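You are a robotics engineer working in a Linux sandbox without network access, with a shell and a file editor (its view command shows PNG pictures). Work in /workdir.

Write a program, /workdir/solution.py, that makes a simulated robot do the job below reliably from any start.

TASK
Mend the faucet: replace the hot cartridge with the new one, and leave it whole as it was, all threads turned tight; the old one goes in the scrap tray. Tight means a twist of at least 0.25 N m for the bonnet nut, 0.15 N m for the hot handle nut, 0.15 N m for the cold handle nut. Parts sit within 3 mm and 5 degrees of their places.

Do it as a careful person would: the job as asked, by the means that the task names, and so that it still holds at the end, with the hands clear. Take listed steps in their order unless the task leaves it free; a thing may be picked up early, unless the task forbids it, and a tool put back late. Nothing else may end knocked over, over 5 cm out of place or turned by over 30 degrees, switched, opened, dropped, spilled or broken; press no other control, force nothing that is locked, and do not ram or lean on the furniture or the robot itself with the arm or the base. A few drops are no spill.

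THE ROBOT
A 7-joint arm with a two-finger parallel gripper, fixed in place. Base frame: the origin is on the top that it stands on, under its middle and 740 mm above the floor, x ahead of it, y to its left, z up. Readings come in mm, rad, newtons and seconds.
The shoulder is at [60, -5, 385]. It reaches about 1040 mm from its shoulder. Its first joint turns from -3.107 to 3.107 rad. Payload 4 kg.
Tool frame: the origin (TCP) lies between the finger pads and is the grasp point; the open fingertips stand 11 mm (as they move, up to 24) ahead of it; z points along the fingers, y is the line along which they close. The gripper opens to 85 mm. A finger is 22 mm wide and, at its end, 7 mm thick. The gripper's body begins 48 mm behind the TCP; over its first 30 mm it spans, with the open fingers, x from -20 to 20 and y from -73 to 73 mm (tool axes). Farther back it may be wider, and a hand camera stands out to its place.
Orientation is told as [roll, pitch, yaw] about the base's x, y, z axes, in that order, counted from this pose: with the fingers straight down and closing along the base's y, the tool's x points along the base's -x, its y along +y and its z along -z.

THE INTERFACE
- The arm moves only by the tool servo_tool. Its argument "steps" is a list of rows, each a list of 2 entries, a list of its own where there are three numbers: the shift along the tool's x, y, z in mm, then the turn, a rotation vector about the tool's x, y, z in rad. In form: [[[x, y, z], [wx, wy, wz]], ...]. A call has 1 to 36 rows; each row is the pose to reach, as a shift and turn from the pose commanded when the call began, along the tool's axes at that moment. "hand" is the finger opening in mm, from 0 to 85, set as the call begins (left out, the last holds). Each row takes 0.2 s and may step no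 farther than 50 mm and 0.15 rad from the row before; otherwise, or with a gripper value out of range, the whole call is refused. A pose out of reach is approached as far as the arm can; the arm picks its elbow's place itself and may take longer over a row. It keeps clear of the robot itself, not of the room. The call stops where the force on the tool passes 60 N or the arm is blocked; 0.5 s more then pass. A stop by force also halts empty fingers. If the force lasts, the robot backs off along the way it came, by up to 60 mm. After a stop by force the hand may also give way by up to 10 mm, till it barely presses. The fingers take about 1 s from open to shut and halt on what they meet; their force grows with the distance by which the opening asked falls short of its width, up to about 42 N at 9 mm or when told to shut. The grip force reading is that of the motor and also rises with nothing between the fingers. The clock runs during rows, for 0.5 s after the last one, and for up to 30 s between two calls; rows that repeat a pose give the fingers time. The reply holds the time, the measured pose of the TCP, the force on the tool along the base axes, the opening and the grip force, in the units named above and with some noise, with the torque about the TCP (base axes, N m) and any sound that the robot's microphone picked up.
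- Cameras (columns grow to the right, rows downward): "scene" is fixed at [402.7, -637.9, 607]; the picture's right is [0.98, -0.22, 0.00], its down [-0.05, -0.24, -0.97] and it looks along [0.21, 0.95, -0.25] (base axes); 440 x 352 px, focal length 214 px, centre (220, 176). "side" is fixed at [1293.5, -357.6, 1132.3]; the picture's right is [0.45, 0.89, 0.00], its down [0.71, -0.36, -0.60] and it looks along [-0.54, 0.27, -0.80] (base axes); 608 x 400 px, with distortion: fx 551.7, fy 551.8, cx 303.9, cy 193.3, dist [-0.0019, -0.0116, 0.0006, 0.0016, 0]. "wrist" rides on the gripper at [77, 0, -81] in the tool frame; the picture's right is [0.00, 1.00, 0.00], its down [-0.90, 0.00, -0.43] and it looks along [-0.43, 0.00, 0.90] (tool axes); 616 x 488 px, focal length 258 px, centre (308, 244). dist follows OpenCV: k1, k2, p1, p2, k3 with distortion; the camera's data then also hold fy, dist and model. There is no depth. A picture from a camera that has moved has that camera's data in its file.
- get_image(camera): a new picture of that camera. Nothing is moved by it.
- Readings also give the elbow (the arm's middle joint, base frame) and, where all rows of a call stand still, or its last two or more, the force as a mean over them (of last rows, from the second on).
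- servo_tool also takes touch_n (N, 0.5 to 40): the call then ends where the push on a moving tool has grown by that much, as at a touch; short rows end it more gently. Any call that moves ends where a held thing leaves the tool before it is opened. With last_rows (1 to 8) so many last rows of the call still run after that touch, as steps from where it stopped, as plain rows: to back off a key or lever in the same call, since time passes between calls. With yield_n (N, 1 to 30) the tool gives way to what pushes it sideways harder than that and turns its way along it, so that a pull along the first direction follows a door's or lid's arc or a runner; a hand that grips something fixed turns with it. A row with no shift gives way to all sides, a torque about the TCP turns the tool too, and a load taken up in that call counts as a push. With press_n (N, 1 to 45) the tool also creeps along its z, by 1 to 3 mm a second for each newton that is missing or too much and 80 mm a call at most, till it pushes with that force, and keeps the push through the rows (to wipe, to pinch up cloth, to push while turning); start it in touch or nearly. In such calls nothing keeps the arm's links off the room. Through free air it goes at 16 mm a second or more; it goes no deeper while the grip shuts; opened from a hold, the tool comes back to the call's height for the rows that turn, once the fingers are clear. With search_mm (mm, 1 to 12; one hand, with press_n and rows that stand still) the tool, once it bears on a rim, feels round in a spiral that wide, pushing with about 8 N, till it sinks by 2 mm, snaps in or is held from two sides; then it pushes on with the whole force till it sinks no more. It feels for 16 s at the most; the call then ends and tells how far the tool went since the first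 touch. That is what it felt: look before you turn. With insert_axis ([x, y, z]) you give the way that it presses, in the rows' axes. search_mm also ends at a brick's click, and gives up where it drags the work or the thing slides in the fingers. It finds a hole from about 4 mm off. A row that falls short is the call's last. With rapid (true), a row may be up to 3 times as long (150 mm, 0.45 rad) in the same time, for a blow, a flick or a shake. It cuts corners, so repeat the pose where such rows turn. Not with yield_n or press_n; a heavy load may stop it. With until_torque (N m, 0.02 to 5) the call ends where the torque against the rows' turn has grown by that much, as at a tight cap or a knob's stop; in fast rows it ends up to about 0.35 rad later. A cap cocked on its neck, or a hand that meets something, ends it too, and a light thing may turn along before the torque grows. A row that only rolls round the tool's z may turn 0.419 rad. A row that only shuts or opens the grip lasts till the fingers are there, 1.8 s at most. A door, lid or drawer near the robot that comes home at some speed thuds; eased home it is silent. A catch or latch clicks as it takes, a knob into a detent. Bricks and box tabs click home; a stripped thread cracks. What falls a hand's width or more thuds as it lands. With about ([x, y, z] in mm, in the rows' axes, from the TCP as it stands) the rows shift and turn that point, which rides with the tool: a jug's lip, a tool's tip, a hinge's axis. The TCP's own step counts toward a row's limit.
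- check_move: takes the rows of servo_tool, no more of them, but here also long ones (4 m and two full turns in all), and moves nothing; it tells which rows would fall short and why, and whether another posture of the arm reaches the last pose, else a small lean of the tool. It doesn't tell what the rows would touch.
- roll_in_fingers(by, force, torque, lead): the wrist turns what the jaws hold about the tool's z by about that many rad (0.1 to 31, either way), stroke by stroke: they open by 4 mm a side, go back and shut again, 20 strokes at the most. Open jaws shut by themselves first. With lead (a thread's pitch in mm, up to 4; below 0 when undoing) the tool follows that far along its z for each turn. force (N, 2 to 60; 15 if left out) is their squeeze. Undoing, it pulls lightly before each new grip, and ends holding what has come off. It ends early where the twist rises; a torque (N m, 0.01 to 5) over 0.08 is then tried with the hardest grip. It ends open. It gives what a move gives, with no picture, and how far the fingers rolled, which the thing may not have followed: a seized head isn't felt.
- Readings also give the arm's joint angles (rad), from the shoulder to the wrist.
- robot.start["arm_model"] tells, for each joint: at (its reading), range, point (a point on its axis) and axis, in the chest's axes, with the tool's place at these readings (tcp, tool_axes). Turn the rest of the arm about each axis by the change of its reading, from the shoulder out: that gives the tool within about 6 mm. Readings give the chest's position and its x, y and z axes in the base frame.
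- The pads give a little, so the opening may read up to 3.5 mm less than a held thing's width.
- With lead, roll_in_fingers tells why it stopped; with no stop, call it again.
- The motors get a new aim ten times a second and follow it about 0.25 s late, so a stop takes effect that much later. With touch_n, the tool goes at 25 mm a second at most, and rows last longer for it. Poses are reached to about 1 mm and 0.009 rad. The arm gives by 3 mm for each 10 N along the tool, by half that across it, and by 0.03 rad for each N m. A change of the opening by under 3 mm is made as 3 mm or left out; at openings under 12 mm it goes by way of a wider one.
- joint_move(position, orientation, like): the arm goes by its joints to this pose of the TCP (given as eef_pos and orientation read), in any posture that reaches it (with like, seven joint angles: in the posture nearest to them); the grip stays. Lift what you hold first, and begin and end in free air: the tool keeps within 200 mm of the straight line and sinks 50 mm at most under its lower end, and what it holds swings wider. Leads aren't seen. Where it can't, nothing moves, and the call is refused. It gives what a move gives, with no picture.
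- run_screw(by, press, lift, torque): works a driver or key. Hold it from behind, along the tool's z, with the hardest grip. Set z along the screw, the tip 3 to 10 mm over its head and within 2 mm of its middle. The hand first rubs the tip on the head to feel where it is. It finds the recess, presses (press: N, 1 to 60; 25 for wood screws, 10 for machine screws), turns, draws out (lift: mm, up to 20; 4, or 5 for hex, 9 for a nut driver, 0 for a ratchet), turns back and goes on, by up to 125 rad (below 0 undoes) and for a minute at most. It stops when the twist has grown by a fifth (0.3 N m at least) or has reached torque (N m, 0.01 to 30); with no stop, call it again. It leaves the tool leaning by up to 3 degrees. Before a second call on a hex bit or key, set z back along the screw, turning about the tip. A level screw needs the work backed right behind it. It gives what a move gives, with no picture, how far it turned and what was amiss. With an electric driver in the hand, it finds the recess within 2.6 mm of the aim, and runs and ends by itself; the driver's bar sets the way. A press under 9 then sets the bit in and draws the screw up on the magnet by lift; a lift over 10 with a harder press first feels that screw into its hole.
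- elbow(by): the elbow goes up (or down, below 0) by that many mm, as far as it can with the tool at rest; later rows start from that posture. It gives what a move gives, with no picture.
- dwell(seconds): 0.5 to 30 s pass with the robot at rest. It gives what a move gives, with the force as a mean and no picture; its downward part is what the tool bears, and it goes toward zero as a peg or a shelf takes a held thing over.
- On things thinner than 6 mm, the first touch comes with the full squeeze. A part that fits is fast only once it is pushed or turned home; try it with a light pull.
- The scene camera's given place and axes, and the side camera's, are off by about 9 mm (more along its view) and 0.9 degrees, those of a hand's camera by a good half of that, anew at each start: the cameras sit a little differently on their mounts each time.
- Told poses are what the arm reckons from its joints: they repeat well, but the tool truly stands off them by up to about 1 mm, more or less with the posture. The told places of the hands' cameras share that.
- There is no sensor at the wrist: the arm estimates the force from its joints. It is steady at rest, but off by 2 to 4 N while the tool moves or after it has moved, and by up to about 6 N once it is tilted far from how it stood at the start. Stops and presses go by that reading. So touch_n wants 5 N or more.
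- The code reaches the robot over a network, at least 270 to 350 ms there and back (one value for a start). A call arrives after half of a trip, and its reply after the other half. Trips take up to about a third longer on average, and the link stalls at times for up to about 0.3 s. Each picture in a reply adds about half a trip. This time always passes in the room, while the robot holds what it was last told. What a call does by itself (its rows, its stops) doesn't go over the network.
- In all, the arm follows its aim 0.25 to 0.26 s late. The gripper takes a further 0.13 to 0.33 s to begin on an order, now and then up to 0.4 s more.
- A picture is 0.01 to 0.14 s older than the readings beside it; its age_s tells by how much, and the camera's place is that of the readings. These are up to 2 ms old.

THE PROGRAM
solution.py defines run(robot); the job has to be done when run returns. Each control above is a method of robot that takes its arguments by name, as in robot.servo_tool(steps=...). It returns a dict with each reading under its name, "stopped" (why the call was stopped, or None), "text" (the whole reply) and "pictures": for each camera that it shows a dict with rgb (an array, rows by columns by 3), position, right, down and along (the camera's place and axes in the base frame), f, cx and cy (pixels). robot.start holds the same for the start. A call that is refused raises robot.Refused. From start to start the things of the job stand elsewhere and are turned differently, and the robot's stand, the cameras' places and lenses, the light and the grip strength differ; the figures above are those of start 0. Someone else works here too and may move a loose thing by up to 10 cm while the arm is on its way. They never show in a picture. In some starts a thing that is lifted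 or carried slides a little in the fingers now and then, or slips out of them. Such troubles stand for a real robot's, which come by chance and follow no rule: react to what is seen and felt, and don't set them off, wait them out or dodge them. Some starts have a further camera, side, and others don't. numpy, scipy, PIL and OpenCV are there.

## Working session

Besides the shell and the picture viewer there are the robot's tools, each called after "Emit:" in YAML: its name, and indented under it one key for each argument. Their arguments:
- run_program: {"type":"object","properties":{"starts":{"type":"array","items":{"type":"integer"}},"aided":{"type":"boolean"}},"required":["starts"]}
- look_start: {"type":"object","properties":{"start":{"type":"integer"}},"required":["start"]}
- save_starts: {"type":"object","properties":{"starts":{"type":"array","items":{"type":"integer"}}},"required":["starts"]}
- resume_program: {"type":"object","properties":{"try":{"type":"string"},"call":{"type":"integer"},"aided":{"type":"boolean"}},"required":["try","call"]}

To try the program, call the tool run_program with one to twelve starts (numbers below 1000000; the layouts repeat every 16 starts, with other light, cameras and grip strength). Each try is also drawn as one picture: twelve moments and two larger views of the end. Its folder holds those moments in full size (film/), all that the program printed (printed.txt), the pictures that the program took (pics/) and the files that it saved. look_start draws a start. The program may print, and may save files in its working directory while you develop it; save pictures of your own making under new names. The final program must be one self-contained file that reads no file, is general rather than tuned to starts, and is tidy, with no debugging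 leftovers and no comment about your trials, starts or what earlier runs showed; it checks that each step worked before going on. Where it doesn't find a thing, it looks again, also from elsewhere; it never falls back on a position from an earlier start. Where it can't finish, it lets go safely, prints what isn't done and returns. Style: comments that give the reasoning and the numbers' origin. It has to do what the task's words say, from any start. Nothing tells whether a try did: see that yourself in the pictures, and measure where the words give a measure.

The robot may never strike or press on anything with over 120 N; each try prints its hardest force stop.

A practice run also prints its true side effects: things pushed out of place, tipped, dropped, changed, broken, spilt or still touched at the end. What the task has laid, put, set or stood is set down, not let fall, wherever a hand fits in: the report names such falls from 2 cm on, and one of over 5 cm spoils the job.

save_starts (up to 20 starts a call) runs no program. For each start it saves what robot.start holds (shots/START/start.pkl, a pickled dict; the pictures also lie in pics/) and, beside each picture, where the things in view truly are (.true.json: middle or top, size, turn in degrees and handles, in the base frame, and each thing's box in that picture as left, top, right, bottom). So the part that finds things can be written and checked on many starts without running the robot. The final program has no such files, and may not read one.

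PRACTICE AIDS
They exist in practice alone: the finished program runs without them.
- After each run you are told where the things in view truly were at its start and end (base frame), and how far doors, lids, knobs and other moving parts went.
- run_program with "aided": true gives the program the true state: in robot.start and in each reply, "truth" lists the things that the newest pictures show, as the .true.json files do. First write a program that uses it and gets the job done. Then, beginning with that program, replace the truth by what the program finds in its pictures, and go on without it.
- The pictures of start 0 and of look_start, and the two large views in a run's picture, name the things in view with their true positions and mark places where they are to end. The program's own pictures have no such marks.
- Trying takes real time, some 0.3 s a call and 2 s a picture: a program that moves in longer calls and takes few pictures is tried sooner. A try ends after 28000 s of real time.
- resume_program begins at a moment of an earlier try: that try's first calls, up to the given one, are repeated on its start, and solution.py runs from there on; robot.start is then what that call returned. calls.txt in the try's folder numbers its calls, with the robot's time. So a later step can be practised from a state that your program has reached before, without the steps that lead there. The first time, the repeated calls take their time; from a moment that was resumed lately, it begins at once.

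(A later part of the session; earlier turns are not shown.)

```bash
cd /workdir; cat src/c_world.py
```

```text
# ------------------------------------------------------------------------------------------ things

# The faucet's frame stands on the table under the hot valve; x points to the cold one, y away from
# the spout. The sizes of the faucet, its parts, the tray and the leaflet are measured on the things.
VALVE_SPACING = 202.0
DISC_HEIGHT = 142.0
DISC_RADIUS = 8.2
HOT_DISC, COLD_DISC = vec(0, 0, DISC_HEIGHT), vec(VALVE_SPACING, 0, DISC_HEIGHT)
BORE_TOP, STEM_TOP = 78.0, 135.0
TRAY_HALF, TRAY_FLOOR, TRAY_RIM = vec(75, 60), 4.0, 28.0
LEAFLET_HALF, LEAFLET_TOP, LEAFLET_DEPTH = 210.0, vec(0, 134, 265), 200.0


@dataclass(frozen=True, eq=False)
class Part:
    """A part of the hot valve, turned round its z axis. Its frame is at the middle of its foot."""
    name: str
    seat: float          # height of the foot in the whole faucet
    profile: tuple       # (radius, height) of its edges, from the rim of the lower hole to that of the upper
    paints: tuple        # (colour, radius, height) of rings on its coloured faces
    tips: float          # height of the fingertips over the foot when it is gripped from above,
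    width: float         # and the opening then
    waist: float         # height of the middle of its widest stretch, where it is gripped when it has fallen
    rests: tuple         # the tilts, in degrees, of the faces that it can rest on
    spoke: tuple = ()    # profile of the four spokes, if it has any
    flutes: int = 0      # how many lines along its side stand for its flutes or its streaks of light
    lead: float = 0.0    # pitch of the thread
    tight: float = 0.0   # the task's twist for it, N m

    @property
    def height(self):
        return self.profile[-1][1]

    @property
    def middle(self):
        return self.height / 2 * UP

    @property
    def radius(self):
        return self.spoke[-1][1] if self.spoke else max(radius for radius, _ in self.profile)

    @property
    def size(self):
        """How far it reaches from its middle."""
        return max(self.radius, self.height / 2)

    @cached_property
    def pieces(self):
        """The turned bodies that it is made of: (frame, profile)."""
        ways = ring(1, 4) if self.spoke else []
        return [(upright([0, 0, 0]), np.array(self.profile))] + [
            (Pose(self.middle, rot(swing(UP, way))), np.array(self.spoke)) for way in ways]

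    @cached_property
    def points(self):
        """Points on all its rims."""
        return np.vstack([frame.out(ring(radius, 16, z)) for frame, profile in self.pieces for radius, z in profile])

    def contains(self, points):
        """Which points lie inside it, by more than the few tenths that keep its own edges outside."""
        inside = False
        for frame, profile in self.pieces:
            x, y, z = np.moveaxis(frame.into(points), -1, 0)
            radius = np.interp(z, profile[:, 1], profile[:, 0]) - 0.4
            inside |= (np.hypot(x, y) < radius) & (z > profile[0, 1] + 0.3) & (z < profile[-1, 1] - 0.3)
        return inside

    def solids(self, place):
        """Cylinders that enclose it at this place."""
        steps = [((self.radius, 0), (0, self.height))] if self.spoke else zip(self.profile, self.profile[1:])
        return [post(place, 0, 0, max(r0, r1), z0, z1) for (r0, z0), (r1, z1) in steps if z1 > z0]

    def resting(self, attitude, spot):
        """Its place in this attitude, with its middle over the spot and its lowest point level with it."""
        return Pose(spot - attitude @ self.middle * [1, 1, 0] - (self.points @ attitude[2]).min() * UP, attitude)

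    @cached_property
    def attitudes(self):
        """The ways that it can come to rest, upright first, so finely stepped that its ends move by 6 mm."""
        yaws = np.arange(0, TURN / 4 if self.spoke else TURN, 6 / self.size)
        return [rot(yaw * UP) @ rot([0, np.radians(tilt), 0])
                for tilt in self.rests for yaw in (yaws if self.spoke or tilt % 180 else [0])]


NUT = Part("handle nut", 128, ((3.1, 0), (11.8, 0), (12.1, 11.3), (9, 14), (DISC_RADIUS, 14)),
           (("scarlet", 7.6, 14), ("scarlet", 6, 14), ("grey", 7.5, 0)),
           tips=2.5, width=25, waist=7, rests=(0, 90, 180), flutes=16, lead=0.8, tight=0.15)
HANDLE = Part("cross handle", 114, ((5, 0), (9.8, 0), (9.8, 14), (4.1, 14)), (),
              tips=2.8, width=31, waist=7, rests=(0,), spoke=((3.7, 10), (3.7, 21), (5, 23), (5, 27), (3, 30)))
BELL = Part("trim bell", 55, ((19.8, 0), (24, 0), (23.2, 39.5), (11.2, 52), (10.5, 55), (7.1, 55)),
            (("black", 8, 0), ("black", 15, 0)),
            tips=23, width=48, waist=22, rests=(0, 91, 134, 180), flutes=6)
BONNET = Part("bonnet nut", 64, ((15.5, 0), (19, 0), (19, 24.5), (17, 29), (6.9, 29)),
              (("brass", 17, 0), ("brass", 19, 8), ("brass", 19, 20), ("brass", 12, 29)),
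              tips=14, width=38.5, waist=13, rests=(0, 90, 180), flutes=10, lead=1.5, tight=0.25)
NEW = Part("new cartridge", 56,
           ((11, 0), (11, 18), (11, 26.5), (11, 33), (6.1, 33), (6.1, 57), (3.8, 57), (3.8, 69), (2.5, 69),
            (2.5, 78.5)),
           (("white", 11, 12), ("scarlet", 11, 21), ("scarlet", 11, 23.5), ("white", 8.6, 33), ("brass", 6.1, 41),
            ("brass", 6.1, 50), ("brass", 3.8, 63)),
           tips=38, width=12.8, waist=22, rests=(0, 90))
# The old cartridge has the same shape, but is green with verdigris.
OLD = replace(NEW, name="old cartridge", paints=(("green", 11, 30), ("green", 6.1, 45), ("green", 3.8, 63)))
COVERS = (NUT, HANDLE, BELL, BONNET)


class Solid(namedtuple("Solid", "pose half radius height")):
    """A prism that stands on its pose. Its base is a rectangle of these half sides, grown by the radius."""

    @property
    def top(self):
        return self.pose.p[2] + self.height

    def points(self, margin):
        """Points whose hull is the prism, widened by the margin."""
        xs, ys = np.outer(self.half, np.linspace(-1, 1, 5))
        core = np.array(list(product(xs, ys, np.linspace(0, self.height, 4))))
        return self.pose.out(core[:, None] + ring(self.radius + margin, 12)).reshape(-1, 3)

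    def distance(self, points):
        """How far the points are from it; below zero inside."""
        local = self.pose.into(points)
        beside = abs(local[..., :2]) - self.half
        flat = np.linalg.norm(np.maximum(beside, 0), axis=-1) + np.minimum(beside.max(axis=-1), 0) - self.radius
        tall = abs(local[..., 2] - self.height / 2) - self.height / 2
        return np.hypot(np.maximum(flat, 0), np.maximum(tall, 0)) + np.minimum(np.maximum(flat, tall), 0)


def post(frame, x, y, radius, foot, top):
    """A cylinder along the frame's z axis."""
    return Solid(frame @ upright([x, y, foot]), np.zeros(2), radius, top - foot)


def block(frame, xs, ys, zs):
    """A box over these ranges of the frame."""
    corner = upright([np.mean(xs), np.mean(ys), zs[0]])
    return Solid(frame @ corner, vec(xs[1] - xs[0], ys[1] - ys[0]) / 2, 0.0, zs[1] - zs[0])


TABLE = block(upright([0, 0, 0]), (-2000, 2000), (-2000, 2000), (-40, 0))
ROBOT_STAND = block(upright([0, 0, 0]), (-150, 165), (-150, 270), (0, 105))


def deck_board(faucet):
    return block(faucet, (-48, 250), (-50, 50), (34, 53))


def faucet_solids(faucet):
    """All of the faucet that stays in place."""
    middle = VALVE_SPACING / 2
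    return [deck_board(faucet),
            block(faucet, (-48, -24), (-50, 50), (0, 35)),             # the deck's legs,
            block(faucet, (226, 250), (-50, 50), (0, 35)),
            block(faucet, (-78, -48), (-20, 20), (0, 6)),              # and the tabs that bolt them down
            block(faucet, (250, 280), (-20, 20), (0, 6)),
            block(faucet, (-10, 212), (-7, 7), (0, 35)),               # the pipe under the deck
            post(faucet, 0, 0, 26, 35, 55),                            # the hot valve's body
            post(faucet, 0, 0, 18, 55, 76),
            post(faucet, VALVE_SPACING, 0, 30, 35, DISC_HEIGHT),       # the cold valve
            post(faucet, middle, 0, 26, 35, 64),                       # the spout's foot, riser, run and outlet
            post(faucet, middle, 0, 14, 64, 150),
            Solid(faucet @ upright([middle, -50, 128]), vec(0, 47), 11, 34),
            post(faucet, middle, -97, 13, 94, 150)]


def wall_shelf(faucet):
    """The shelves on the wall behind the faucet; they hang at the elbow's height."""
    return block(faucet, (-2000, 2000), (385, 600), (760, 1200))


def tray_floor(tray):
    return block(tray, *np.outer(TRAY_HALF, [-1, 1]), (0, TRAY_FLOOR))


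def tray_solids(tray):
    """The tray's four walls."""
    (x, y), wall = TRAY_HALF, 6
    sides = [((-x, -x + wall), (-y, y)), ((x - wall, x), (-y, y)), ((-x, x), (-y, -y + wall)), ((-x, x), (y - wall, y))]
    return [block(tray, xs, ys, (0, TRAY_RIM)) for xs, ys in sides]


def leaflet_solids(leaflet):
    """The leaning sheet, and the room behind it that its stand takes. The frame is on its lower edge."""
    span = (-LEAFLET_HALF, LEAFLET_HALF)
    sheet = leaflet @ Pose(np.zeros(3), rot(swing(UP, unit(LEAFLET_TOP))))
    return [block(sheet, span, (0, 60), (-30, np.linalg.norm(LEAFLET_TOP))),
            block(leaflet, span, (60, LEAFLET_DEPTH), (0, 120))]


# A finger is 22 wide.
PAD_HALF = 11.0
# A part that is tilted by less than this stands; one that is within this of half a turn stands on its head.
STANDING = 0.25


def on_end(place):
    return not STANDING < place.tilt < np.pi - STANDING


def hand_boxes(opening):
    """Boxes (x, y and z ranges in the tool frame) round the fingers, the palm, the cameras and the wrist."""
    y, z = opening / 2, tip_lead(opening)
    finger = [((-PAD_HALF, PAD_HALF), (y, y + 8), (z - 10, z)),
              ((-PAD_HALF, PAD_HALF), (y, y + 14), (z - 30, z - 10)),
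              ((-14, 14), (y, y + 20), (z - 42, z - 30)),
              ((-20, 20), (y - 3, y + 32), (z - 70, z - 42)),
              ((-20, 20), (20, max(y + 32, 66)), (-95, -55))]
    return (finger + [(xs, (-ys[1], -ys[0]), zs) for xs, ys, zs in finger]
            + [((-38, 38), (-43, 43), (-130, -58)), ((60, 112), (-22, 22), (-118, -68)),
               ((-58, 89), (-48, 48), (-175, -122)), ((-48, 48), (-48, 48), (-330, -175))])


@lru_cache
def hand_points(opening):
    """Points on those boxes: 7 mm apart on the pads, and coarser with the distance from the TCP."""
    clouds = []
    for box in hand_boxes(opening):
        spacing = 7 + 0.12 * max(-box[2][1], 0)
        axes = [np.linspace(low, high, int((high - low) / spacing) + 2) for low, high in box]
        grid = np.stack(np.meshgrid(*axes), axis=-1)
        surface = np.ones(grid.shape[:3], bool)
        surface[1:-1, 1:-1, 1:-1] = False
        clouds.append(grid[surface])
    return np.vstack(clouds)


def clearance(solids, poses, points):
    """The least distance to any solid of points that ride on these poses, or 40 if there is more room than that."""
    cloud, least = np.vstack([pose.out(points) for pose in poses]), 40.0
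    for solid in solids:
        # Only the points near the sphere round a solid can matter.
        reach = np.hypot(np.hypot(*solid.half) + solid.radius, solid.height / 2) + max(least, 0)
        offsets = cloud - solid.pose.out(solid.height / 2 * UP)
        least = solid.distance(cloud[np.einsum("ij,ij->i", offsets, offsets) < reach ** 2]).min(initial=least)
    return least


class Grip(namedtuple("Grip", "part held width spare", defaults=[12])):
    """How the pads have a part: its frame in the tool's, the opening then, and each finger's play on the way."""

    @property
    def opening(self):
        return round(self.width + 2 * self.spare)

    @property
    def body(self):
        """The part's points in the tool frame."""
        return self.held.out(self.part.points)

    @property
    def way_in(self):
        """From this far back the fingertips are 12 mm short of the part."""
        return tip_lead(self.width) - self.body[:, 2].min() + 12


def grip_on(part, place, R, aside=0.0, higher=0.0, next_up=UP):
    """The tool's pose with the axes R on a part, and the grip.

    The pads reach 6 mm past the grip's point on the part's axis, or sit aside or higher by so much. The
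    fingertips' corners stay off what the part rests on now, and off what it will rest on once the direction
    next_up has been turned upward.
    """
    by_spokes = part.spoke and abs(R[:, 1] @ place.R[:, :2]).max() > 0.9
    standing = place.tilt < STANDING and not by_spokes
    if standing:
        gap = part.tips + higher
        point, width = gap + 6, part.width if higher >= 0 else 2 * part.radius
    elif abs(R[:, 1] @ place.axis) > 0.9:
        point, width, gap = part.height / 2, part.height, 2.5
    else:
        point, width, gap = part.waist, max(2 * part.radius, part.width), 2.5
    point, body = place.out(point * UP), place.out(part.points)

    def fingertips(offset):
        """The point between the fingertips, this far to one side of the grip's point."""
        tips = point - R @ [offset, 0, -6]
        for up in (UP, next_up):
            tips += up * max((body @ up).min() + gap + PAD_HALF * abs(R[:, 0] @ up) - tips @ up, 0)
        return tips

    def inset(tips):
        """How far inside the pads' border the grip's point lies."""
        x, _, z = (tips - point) @ R
        return round(min(z, PAD_HALF - abs(x)), 1)

    # Leaning pads come lowest with one corner, so that is where they get most of a low part.
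    tips = max((fingertips(aside + shift) for shift in ((0,) if standing else (0, 3, -3, 6, -6))), key=inset)
    pose = leaned_into_reach(Pose(tips - tip_lead(width) * R[:, 2], R))
    return pose, Grip(part, pose.inverse() @ place, width)
```

```bash
cd /workdir; cat src/d_vision.py
```

```text
# ------------------------------------------------------------------------------------------ vision

@dataclass(frozen=True, eq=False)
class View:
    """One wrist picture, with the tool's pose and opening then, and solids that count as hiding what is behind.

    Brightness and colour cast differ from camera to camera, so the colour maps are scaled by the wood of the
    table. Each ramps from 0 to 1 in the gap between its own material's value and that of the next one.
    """
    picture: dict
    tool: Pose
    opening: float
    mount_error: Pose
    screens: tuple = ()
    blurs: dict = field(default_factory=dict, init=False)

    @cached_property
    def rgb(self):
        return self.picture["rgb"].astype(np.float32)

    @cached_property
    def told(self):
        axes = np.column_stack([self.picture[name] for name in ("right", "down", "along")])
        return Pose(np.array(self.picture["position"], float), Rotation.from_matrix(axes).as_matrix())

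    @cached_property
    def camera(self):
        """The camera's told place, corrected by the error of its mount."""
        return self.told @ self.mount_error

    def project(self, points, camera=None):
        """The pixels that show these points."""
        local = (camera or self.camera).into(points)
        centre = vec(self.picture["cx"], self.picture["cy"]) - 0.5
        return centre + self.picture["f"] * local[..., :2] / np.maximum(local[..., 2:], 1e-3)

    def sample(self, image, points):
        """The image where it shows these points; NaN beyond its border."""
        pixels = self.project(points).astype(np.float32)
        if not pixels.size:
            return np.zeros(pixels.shape[:-1] + image.shape[2:])
        flat = pixels.reshape(-1, pixels.shape[-2], 2)
        values = cv2.remap(np.float32(image), flat, None, cv2.INTER_LINEAR, borderValue=(np.nan,) * 4)
        return values.reshape(pixels.shape[:-1] + image.shape[2:])

    def blot(self, image, bodies):
        """The image with NaN where it shows these convex bodies, each given by its points."""
        image = np.array(image, np.float32)
        for points in bodies:
            pixels = self.project(points[self.camera.into(points)[:, 2] > 3])
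            if len(pixels):
                cv2.fillConvexPoly(image, cv2.convexHull(pixels.round().astype(np.int32)), np.nan)
        return image

    @cached_property
    def clear(self):
        """1 where the picture shows the room, NaN where the hand or a screen may hide it."""
        hand = [self.tool.out(list(product(*box))) for box in hand_boxes(self.opening)[:-3]]
        return self.blot(np.ones(self.rgb.shape[:2]), hand + [solid.points(1) for solid in self.screens])

    def share(self, amount):
        """A colour difference as a share of the brightness, so that shade does not change it."""
        return amount / (self.rgb.sum(axis=2) + 30)

    @cached_property
    def red(self):
        """About 0.45 on red paint, 0 on white, metal and wood, whose green lies midway from red to blue."""
        r, g, b = np.moveaxis(self.rgb, 2, 0)
        return np.maximum(self.share(r - g - abs(g - b)), 0)

    @cached_property
    def blue(self):
        return np.maximum(self.share(self.rgb[..., 2] - self.rgb[..., 0]), 0)

    @cached_property
    def warmth(self):
        """Red over blue, scaled so that the wood, which fills most of a picture, has 1 under any cast."""
        smooth = cv2.GaussianBlur(self.rgb, (0, 0), 0.7) + 12
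        warmth = np.log(smooth[..., 0] / smooth[..., 2]) * self.clear
        return warmth / max(np.nanpercentile(warmth, 65), 0.2)

    @cached_property
    def light(self):
        """Brightness, scaled so that the wood has 1."""
        light = self.rgb.mean(axis=2)
        return light / np.median(light[self.warmth > 0.8])

    @cached_property
    def grey(self):
        return ramp(self.warmth, 0.8, 0.55)

    @cached_property
    def white(self):
        return self.grey * ramp(self.light, 0.65, 0.95)

    @cached_property
    def black(self):
        return self.grey * ramp(self.light, 0.95, 0.65)

    @cached_property
    def flush(self):
        """Red over green, scaled so that the wood has 1."""
        smooth = cv2.GaussianBlur(self.rgb, (0, 0), 0.7) + 12
        flush = np.log(smooth[..., 0] / smooth[..., 1]) * self.clear
        return flush / max(np.median(flush[self.warmth > 0.8]), 0.08)

    @cached_property
    def scarlet(self):
        return ramp(self.flush, 1.6, 2.4)

    @cached_property
    def brass(self):
        return ramp(self.warmth, 1.45, 1.85) * ramp(self.red, 0.3, 0.2)

    @cached_property
    def green(self):
        return ramp(self.flush, 0.6, 0.3) * ramp(self.warmth, 0.4, 0.6)

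    @cached_property
    def edges(self):
        """Each pixel's edge as a vector at twice its angle, so that light to dark equals dark to light.

        Its length is a half at a change of 4 % a pixel, which is well over the wood's grain, and 1 at most.
        """
        logs = np.log(cv2.GaussianBlur(self.rgb, (0, 0), 0.8) + 15)
        dx, dy = (cv2.Sobel(logs, -1, *order) / 8 for order in ((1, 0), (0, 1)))
        doubled = np.dstack([(dx * dx - dy * dy).mean(axis=2), (2 * dx * dy).mean(axis=2)])
        size = np.linalg.norm(doubled, axis=2, keepdims=True) + 1e-12
        return doubled / (size + 0.04 * np.sqrt(size))

    def blurred_edges(self, pixels):
        """The edges, spread so that an outline finds them from this far off."""
        if pixels not in self.blurs:
            edges = cv2.GaussianBlur(self.edges, (0, 0), pixels) if pixels else self.edges
            self.blurs[pixels] = edges * self.clear[..., None]
        return self.blurs[pixels]

    @cached_property
    def clutter(self):
        """Strong edges, less most of those that all run one way, as a shadow's border does."""
        size = np.linalg.norm(self.edges, axis=2, keepdims=True) + 1e-9
        strong = ramp(size, 0.4, 0.7)
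        aligned = np.linalg.norm(cv2.GaussianBlur(self.edges / size * strong, (0, 0), 5), axis=2)
        share = aligned / (cv2.GaussianBlur(strong, (0, 0), 5) + 1e-6)
        return strong[..., 0] * (1 - 0.7 * share ** 2) * self.clear


def ramp(values, zero, one):
    """0 up to the value zero, 1 from the value one on, and linear between them."""
    return np.clip((values - zero) / (one - zero), 0, 1)


def level_grid(centre, half, step):
    """Points on a level square round the centre, as rows by columns by 3."""
    offsets = np.arange(-half, half + step / 2, step)
    return centre + np.stack([*np.meshgrid(offsets, offsets), np.zeros((len(offsets),) * 2)], axis=-1)


def peaks(scores, spacing, floor, count):
    """Indices of the highest local maxima above the floor, best first."""
    found = np.argwhere((scores == ndimage.maximum_filter(scores, spacing)) & (scores > floor))
    return [tuple(index) for index in sorted(found, key=lambda index: -scores[tuple(index)])[:count]]


def find_discs(view, colour, near, within):
    """Centres of the coloured index discs, taken to be level with the point near, best first."""
    grid = level_grid(near, within + 14, 1.0)
    patch = np.nan_to_num(view.sample(colour, grid))
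    distance = np.linalg.norm(level_grid(np.zeros(3), 14, 1.0), axis=2)
    inside, outside = distance < DISC_RADIUS, (distance > DISC_RADIUS + 2) & (distance < 14)
    scores = cv2.filter2D(patch, -1, inside / inside.sum() - 2 * outside / outside.sum())
    centres = [fit_disc(view, colour, grid[index]) for index in peaks(scores, 15, 0.05, 4)]
    return [centre for centre in centres if centre is not None and np.linalg.norm(centre - near) < within]


def fit_disc(view, colour, centre):
    """The centre of the circle where the colour ends, or None if that is no circle of the right size."""
    spokes, radii = ring(1.0, 36), np.arange(5.5, 12, 0.1)
    for _ in range(3):
        profiles = np.nan_to_num(view.sample(colour, centre + spokes[:, None] * radii[:, None]))
        ends = radii[ndimage.gaussian_filter1d(profiles, 5, axis=1, order=1).argmin(axis=1)]
        design = np.column_stack([spokes[:, :2], np.ones(len(spokes))])
        fit = optimize.least_squares(lambda x: design @ x - ends, [0, 0, DISC_RADIUS], loss="cauchy", f_scale=0.3)
        centre = centre + vec(*fit.x[:2], 0)
    is_round = np.median(abs(fit.fun)) < 0.4
    return centre if is_round and abs(fit.x[2] - DISC_RADIUS) < 1.1 else None


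def spot_faucet(view):
    """Frames of the faucet that this picture allows: a red and a blue disc, the valves' distance apart.

    Before it is calibrated, the camera's mount can put that distance off by a centimetre.
    """
    below = vec(*view.camera.p[:2], DISC_HEIGHT)
    hots, colds = (find_discs(view, colour, below, 550) for colour in (view.red, view.blue))
    return [upright(hot * [1, 1, 0], np.arctan2(*(cold - hot)[1::-1])) for hot in hots for cold in colds
            if abs(np.linalg.norm(cold - hot) - VALVE_SPACING) < 14]


def calibrate(sightings, faucet):
    """Fits the camera's mount and the faucet's frame to sightings of the discs: (view, disc, pixel).

    Returns both, and the median miss in pixels. The mount is told to be off by about 5 mm and 0.01 rad.
    """
    def unpack(x):
        return Pose(x[:3] * 5, rot(x[3:6] * 0.01)), upright(vec(x[6], x[7], 0), x[8])

    def misses(x):
        error, frame = unpack(x)
        seen = [view.project(frame.out(disc), view.told @ error) - pixel for view, disc, pixel in sightings]
        return np.r_[np.ravel(seen), 0.4 * x[:6]]

    fit = optimize.least_squares(misses, np.r_[np.zeros(6), faucet.p[:2], faucet.yaw], loss="soft_l1")
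    return *unpack(fit.x), np.median(abs(fit.fun[:-6]))


def spread(points, places):
    """The points of a thing at each of its possible places, given as rows of x, y and yaw."""
    x, y, yaw = places.T[:, :, None]
    cos, sin = np.cos(yaw), np.sin(yaw)
    return np.stack([x + cos * points[:, 0] - sin * points[:, 1], y + sin * points[:, 0] + cos * points[:, 1],
                     np.broadcast_to(points[:, 2], (len(places), len(points)))], axis=-1)


def climb(score, start, steps, rounds=4, count=5):
    """The best parameters near the start, on ever finer grids, and their score."""
    offsets = np.array(list(product(*[np.linspace(-step, step, count) for step in steps])))
    for scale in 0.5 ** np.arange(rounds):
        scores = score(start + offsets * scale)
        start = start + offsets[scores.argmax()] * scale
    return start, scores.max()


def fit_patch(views, colour, frame, border, xs, ys, yaws):
    """Finds a thing of one colour by its border: points on it, and the ways outward from them.

    The grids are in the frame. The score is the colour's mean step across the border in the picture
    that shows it best, so a border half out of sight scores a half at most.
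    """
    def steps(places, width):
        sides = [frame.out(spread(border[0] + side * width * border[1], places)) for side in (-1, 1)]
        seen = [[view.sample(getattr(view, colour), points) for points in sides] for view in views]
        return np.array([np.nan_to_num(inner - outer).mean(axis=1) for inner, outer in seen])

    places, spacing = np.array(list(product(xs, ys, yaws))), [grid[1] - grid[0] for grid in (xs, ys, yaws)]
    scores = np.concatenate([steps(some, spacing[0]).sum(axis=0) for some in np.array_split(places, 20)])
    start = places[scores.argmax()]
    best, _ = climb(lambda near: sum(steps(near, width).sum(axis=0) for width in (2, 5, 10)), start, spacing)
    return frame @ upright([*best[:2], 0], best[2]), steps(best[None], 6).max()


def polygon_border(corners, count):
    """Points along the lines from corner to corner, and the ways to their right within the polygon's plane."""
    corners = np.array(corners, float)
    normal = unit(np.cross(corners[1] - corners[0], corners[2] - corners[1]))
    shares = np.linspace(0.08, 0.92, count)[:, None]
    lines = list(zip(corners, corners[1:]))
    return (np.vstack([a + shares * (b - a) for a, b in lines]),
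            np.repeat([unit(np.cross(b - a, normal)) for a, b in lines], count, axis=0))


def find_tray(views, near, within):
    """The black tray's frame, and its score. Its border is taken a little under the rim."""
    (x, y), z = TRAY_HALF - 2, TRAY_RIM - 6
    border = polygon_border([(x, y, z), (-x, y, z), (-x, -y, z), (x, -y, z), (x, y, z)], 6)
    grid = np.arange(-within, within + 1, 16.0)
    return fit_patch(views, "black", upright(near), border, grid, grid, np.arange(0, np.pi, np.pi / 12))


def find_leaflet(views, faucet):
    """The leaflet leans behind the faucet and faces it; its lower edge and the foot of its sides are sought."""
    foot, rise = vec(LEAFLET_HALF, 0, 0), 0.5 * LEAFLET_TOP
    border = polygon_border([rise - foot, -foot, foot, rise + foot], 9)
    return fit_patch(views, "white", faucet, border, np.arange(-400, 601, 16.0), np.arange(60, 420, 16.0),
                     np.arange(-0.6, 0.61, 0.08))


def find_table_edge(views, faucet):
    """How far the table reaches in front of the faucet: the one line there that all pictures agree on."""
    xs, ys = np.arange(-200, 500, 5.0), np.arange(-75, -400, -1.0)
    grid = faucet.out(np.stack([*np.meshgrid(xs, ys), np.zeros((len(ys), len(xs)))], axis=-1))
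    strips = np.array([view.sample(view.light * view.clear, grid) for view in views])
    slopes = np.nan_to_num(np.clip(strips[:, :-6] - strips[:, 6:], -0.15, 0.15)).sum(axis=(0, 2))
    return ys[3 + abs(slopes).argmax()]


def outline(part, eye, spacing):
    """The edges of a part that an eye in its frame sees: points, and the piece of line that each stands for."""
    points, lines = [], []
    for frame, profile in part.pieces:
        x, y, z = frame.into(eye)
        rims = profile[profile[:, 0] > 3] if frame.axis[2] > 0.5 else []
        own = [ring(radius, int(TURN * radius / spacing) + 4, height) for radius, height in rims]
        ways = [np.cross(UP, rim) * TURN / len(rim) for rim in own]
        for (r0, z0), (r1, z1) in zip(profile, profile[1:]):
            # A cone's flank is seen edge on where its normal is square to the line of sight.
            cosine = (r0 + (r1 - r0) * (z - z0) / (z1 - z0)) / (np.hypot(x, y) + 1e-9) if z1 > z0 else 1
            count = int(np.hypot(r1 - r0, z1 - z0) / spacing) + 1
            flanks = np.arctan2(y, x) + vec(-1, 1) * np.arccos(cosine) if abs(cosine) < 1 else []
            for angle in [*flanks, *np.linspace(0, TURN, part.flutes * (z1 > z0 + 5), endpoint=False)]:
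                a, b = (vec(r * np.cos(angle), r * np.sin(angle), h) for r, h in ((r0, z0), (r1, z1)))
                own.append(a + np.outer(np.arange(0.5, count), b - a) / count)
                ways.append(np.tile((b - a) / count, (count, 1)))
        points += [frame.out(piece) for piece in own]
        lines += [piece @ frame.R.T for piece in ways]
    points, lines = np.vstack(points), np.vstack(lines)
    seen = in_sight(part, points, eye)
    return points[seen], lines[seen]


def in_sight(part, points, eye):
    """Which of the part's own points it does not hide from the eye."""
    ways = unit(eye - points)[:, None] * vec(1.5, 3, 5, 8, 12, 17, 24, 33, 45)[:, None]
    return ~part.contains(points[:, None] + ways).any(axis=1)


def unhidden(points, eye, solids):
    """Which points no solid hides from the eye."""
    seen = np.ones(len(points), bool)
    for solid in solids:
        way = points[:, None] + (eye - points)[:, None] * np.linspace(0.15, 0.9, 16)[:, None] ** 2
        seen &= solid.distance(way).min(axis=1) > 0
    return seen


class Sketch:
    """What one picture would show of a part at a place, for scoring small motions of the part.

    A motion is a row of six: a shift, and a turn about the part's middle.
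    """

    def __init__(self, view, part, place, solids=(), spacing=2.0):
        self.view, self.pivot = view, place.out(part.middle)
        eye = place.into(view.camera.p)
        points, lines = outline(part, eye, spacing)
        drawn = view.project(place.out(points + lines)) - view.project(place.out(points))
        self.scale = view.picture["f"] / max(view.camera.into(self.pivot)[2], 1)
        self.whole = np.linalg.norm(drawn, axis=1).sum() / self.scale
        seen = unhidden(place.out(points), view.camera.p, solids)
        self.points, drawn = place.out(points[seen]), drawn[seen]
        self.lengths = np.linalg.norm(drawn, axis=1) / self.scale
        doubled = 2 * np.arctan2(drawn[:, 1], drawn[:, 0])
        self.normals = -np.column_stack([np.cos(doubled), np.sin(doubled)])
        rings = [(colour, ring(radius, 12, height)) for colour, radius, height in part.paints]
        rings = [(colour, place.out(dots[in_sight(part, dots, eye)])) for colour, dots in rings]
        self.paints = [(getattr(view, colour), dots[unhidden(dots, view.camera.p, solids)]) for colour, dots in rings]

    def sample(self, image, points, motions):
        """The image at the points, in one row for each motion."""
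        turns = Rotation.from_rotvec(motions[:, 3:]).as_matrix()
        moved = (points - self.pivot) @ turns.transpose(0, 2, 1) + (self.pivot + motions[:, :3])[:, None]
        return self.view.sample(image, moved)

    def edge_hits(self, motions, blur):
        """Up to 1 where an edge runs along the outline, down to -1 where one crosses it; the blur is in mm."""
        image = self.view.blurred_edges(min(round(blur * self.scale), 6))
        return (self.sample(image, self.points, motions) * self.normals).sum(axis=2)

    def score(self, motions, blur):
        """Evidence for the part, in mm of matched outline.

        What is in the picture but does not match counts against it. A dot of colour weighs as much as 2 mm.
        """
        score = np.nan_to_num(self.edge_hits(motions, blur) - 0.15 / (1 + blur)) @ self.lengths
        for image, dots in self.paints:
            score += 2 * np.nan_to_num(self.sample(image, dots, motions) - 0.35).sum(axis=1)
        return score

    def tally(self):
        """The length of outline that is matched, that is in the picture, and that there is."""
        hits = self.edge_hits(np.zeros((1, 6)), 0)[0]
        shown = np.isfinite(hits)
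        return hits[shown] @ self.lengths[shown], self.lengths[shown].sum(), self.whole


# A place for a part, its score, the share of the outline in view that is matched, and the share that is in view.
Fit = namedtuple("Fit", "place score agreement shown")
NO_FIT = Fit(None, 0.0, 0.0, 0.0)


def freedoms(shifts=(), turns=()):
    """The shifts and the turns as rows of motions."""
    return np.array([np.r_[shift, 0, 0, 0] for shift in shifts] + [np.r_[0, 0, 0, turn] for turn in turns])


def refine(views, part, place, free, solids=()):
    """Moves the place within the freedoms, rows of motions that span the search, to fit the pictures."""
    for blur, share in ((2, 1), (1, 0.4), (0, 0.15)):
        sketches = [Sketch(view, part, place, solids) for view in views]
        best, score = climb(lambda mix: sum(sketch.score(mix @ free, blur) for sketch in sketches),
                            np.zeros(len(free)), np.full(len(free), share), 3, 5 if len(free) < 5 else 3)
        motion, pivot = best @ free, sketches[0].pivot
        place = Pose(pivot + motion[:3] + rot(motion[3:]) @ (place.p - pivot), rot(motion[3:]) @ place.R)
    matched, shown, whole = np.sum([Sketch(view, part, place, solids).tally() for view in views], axis=0)
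    return Fit(place, score, matched / max(shown, 1), shown / whole)


def shows_underside(views, handle):
    """The handle's hole is 8.5 wide on top, and chamfered to about 10 below."""
    radii, widths = np.arange(2, 7.5, 0.1), []
    rays = handle.out(ring(1.0, 36)[:, None] * radii[:, None] + HANDLE.height * UP)
    for view in views:
        profiles = view.sample(view.light * view.clear, rays)
        off_face = abs(profiles - profiles[:, -8:].mean(axis=1, keepdims=True))
        ends = np.where(off_face > 0.45 * np.median(off_face[:, :8]), radii, 0).max(axis=1)
        widths += [np.percentile(ends[:18] + ends[18:], 75)] if ends.all() else []
    return bool(widths) and np.median(widths) > 9.25


def odd_spots(views, grid, top, size, solids):
    """Where on a top the pictures show clutter of this size that no solid accounts for: (strength, spot)."""
    level = top.top
    bodies = [np.maximum(solid.points(4), [-np.inf, -np.inf, level]) for solid in solids if solid.top > level + 1]
    seen = np.array([view.sample(view.blot(view.clutter, bodies), grid + (level + size) * UP) for view in views])
    blur = (3 + size / 2) / np.linalg.norm(grid[0, 1] - grid[0, 0])
    amount = ndimage.gaussian_filter(np.nansum(seen, axis=0), blur)
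    weight = ndimage.gaussian_filter(np.isfinite(seen).sum(axis=0, dtype=float), blur)
    density = amount / (weight + 0.5) * (top.distance(grid + level * UP) < 1)
    return [(density[index], grid[index] + (level + size) * UP) for index in peaks(density, 11, 0.02, 12)]


def views_of(views, point, solids):
    """The three nearest pictures that show the room round the point."""
    probes = point + ring(12, 6)
    showing = [view for view in views
               if (np.isfinite(view.sample(view.clear, probes)) & unhidden(probes, view.camera.p, solids)).any()]
    return sorted(showing, key=lambda view: np.linalg.norm(view.camera.p - point))[:3]


def scan(views, part, spot, top, solids):
    """The three likeliest places of the part on a top, within about its own size of the spot."""
    shifts = level_grid(np.zeros(3), 12 + 3 * (part.size // 5), 3.0).reshape(-1, 3)
    thickness = min(part.radius, part.height / 2)
    room = np.min([solid.distance(spot + shifts + thickness * UP) for solid in solids], axis=0)
    shifts = shifts[(top.distance(spot + shifts) < 1) & (room > 2)]
    options = []
    for attitude in part.attitudes if len(shifts) and views else []:
        # The outline changes little over so short a way, so one sketch serves for all the shifts.
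        place = part.resting(attitude, spot)
        scores = sum(Sketch(view, part, place, spacing=4).score(freedoms(shifts), 1.5) for view in views)
        options.append((scores.max(), place.shifted(shifts[scores.argmax()])))
    return [place for _, place in sorted(options, key=lambda option: -option[0])[:3]]
```

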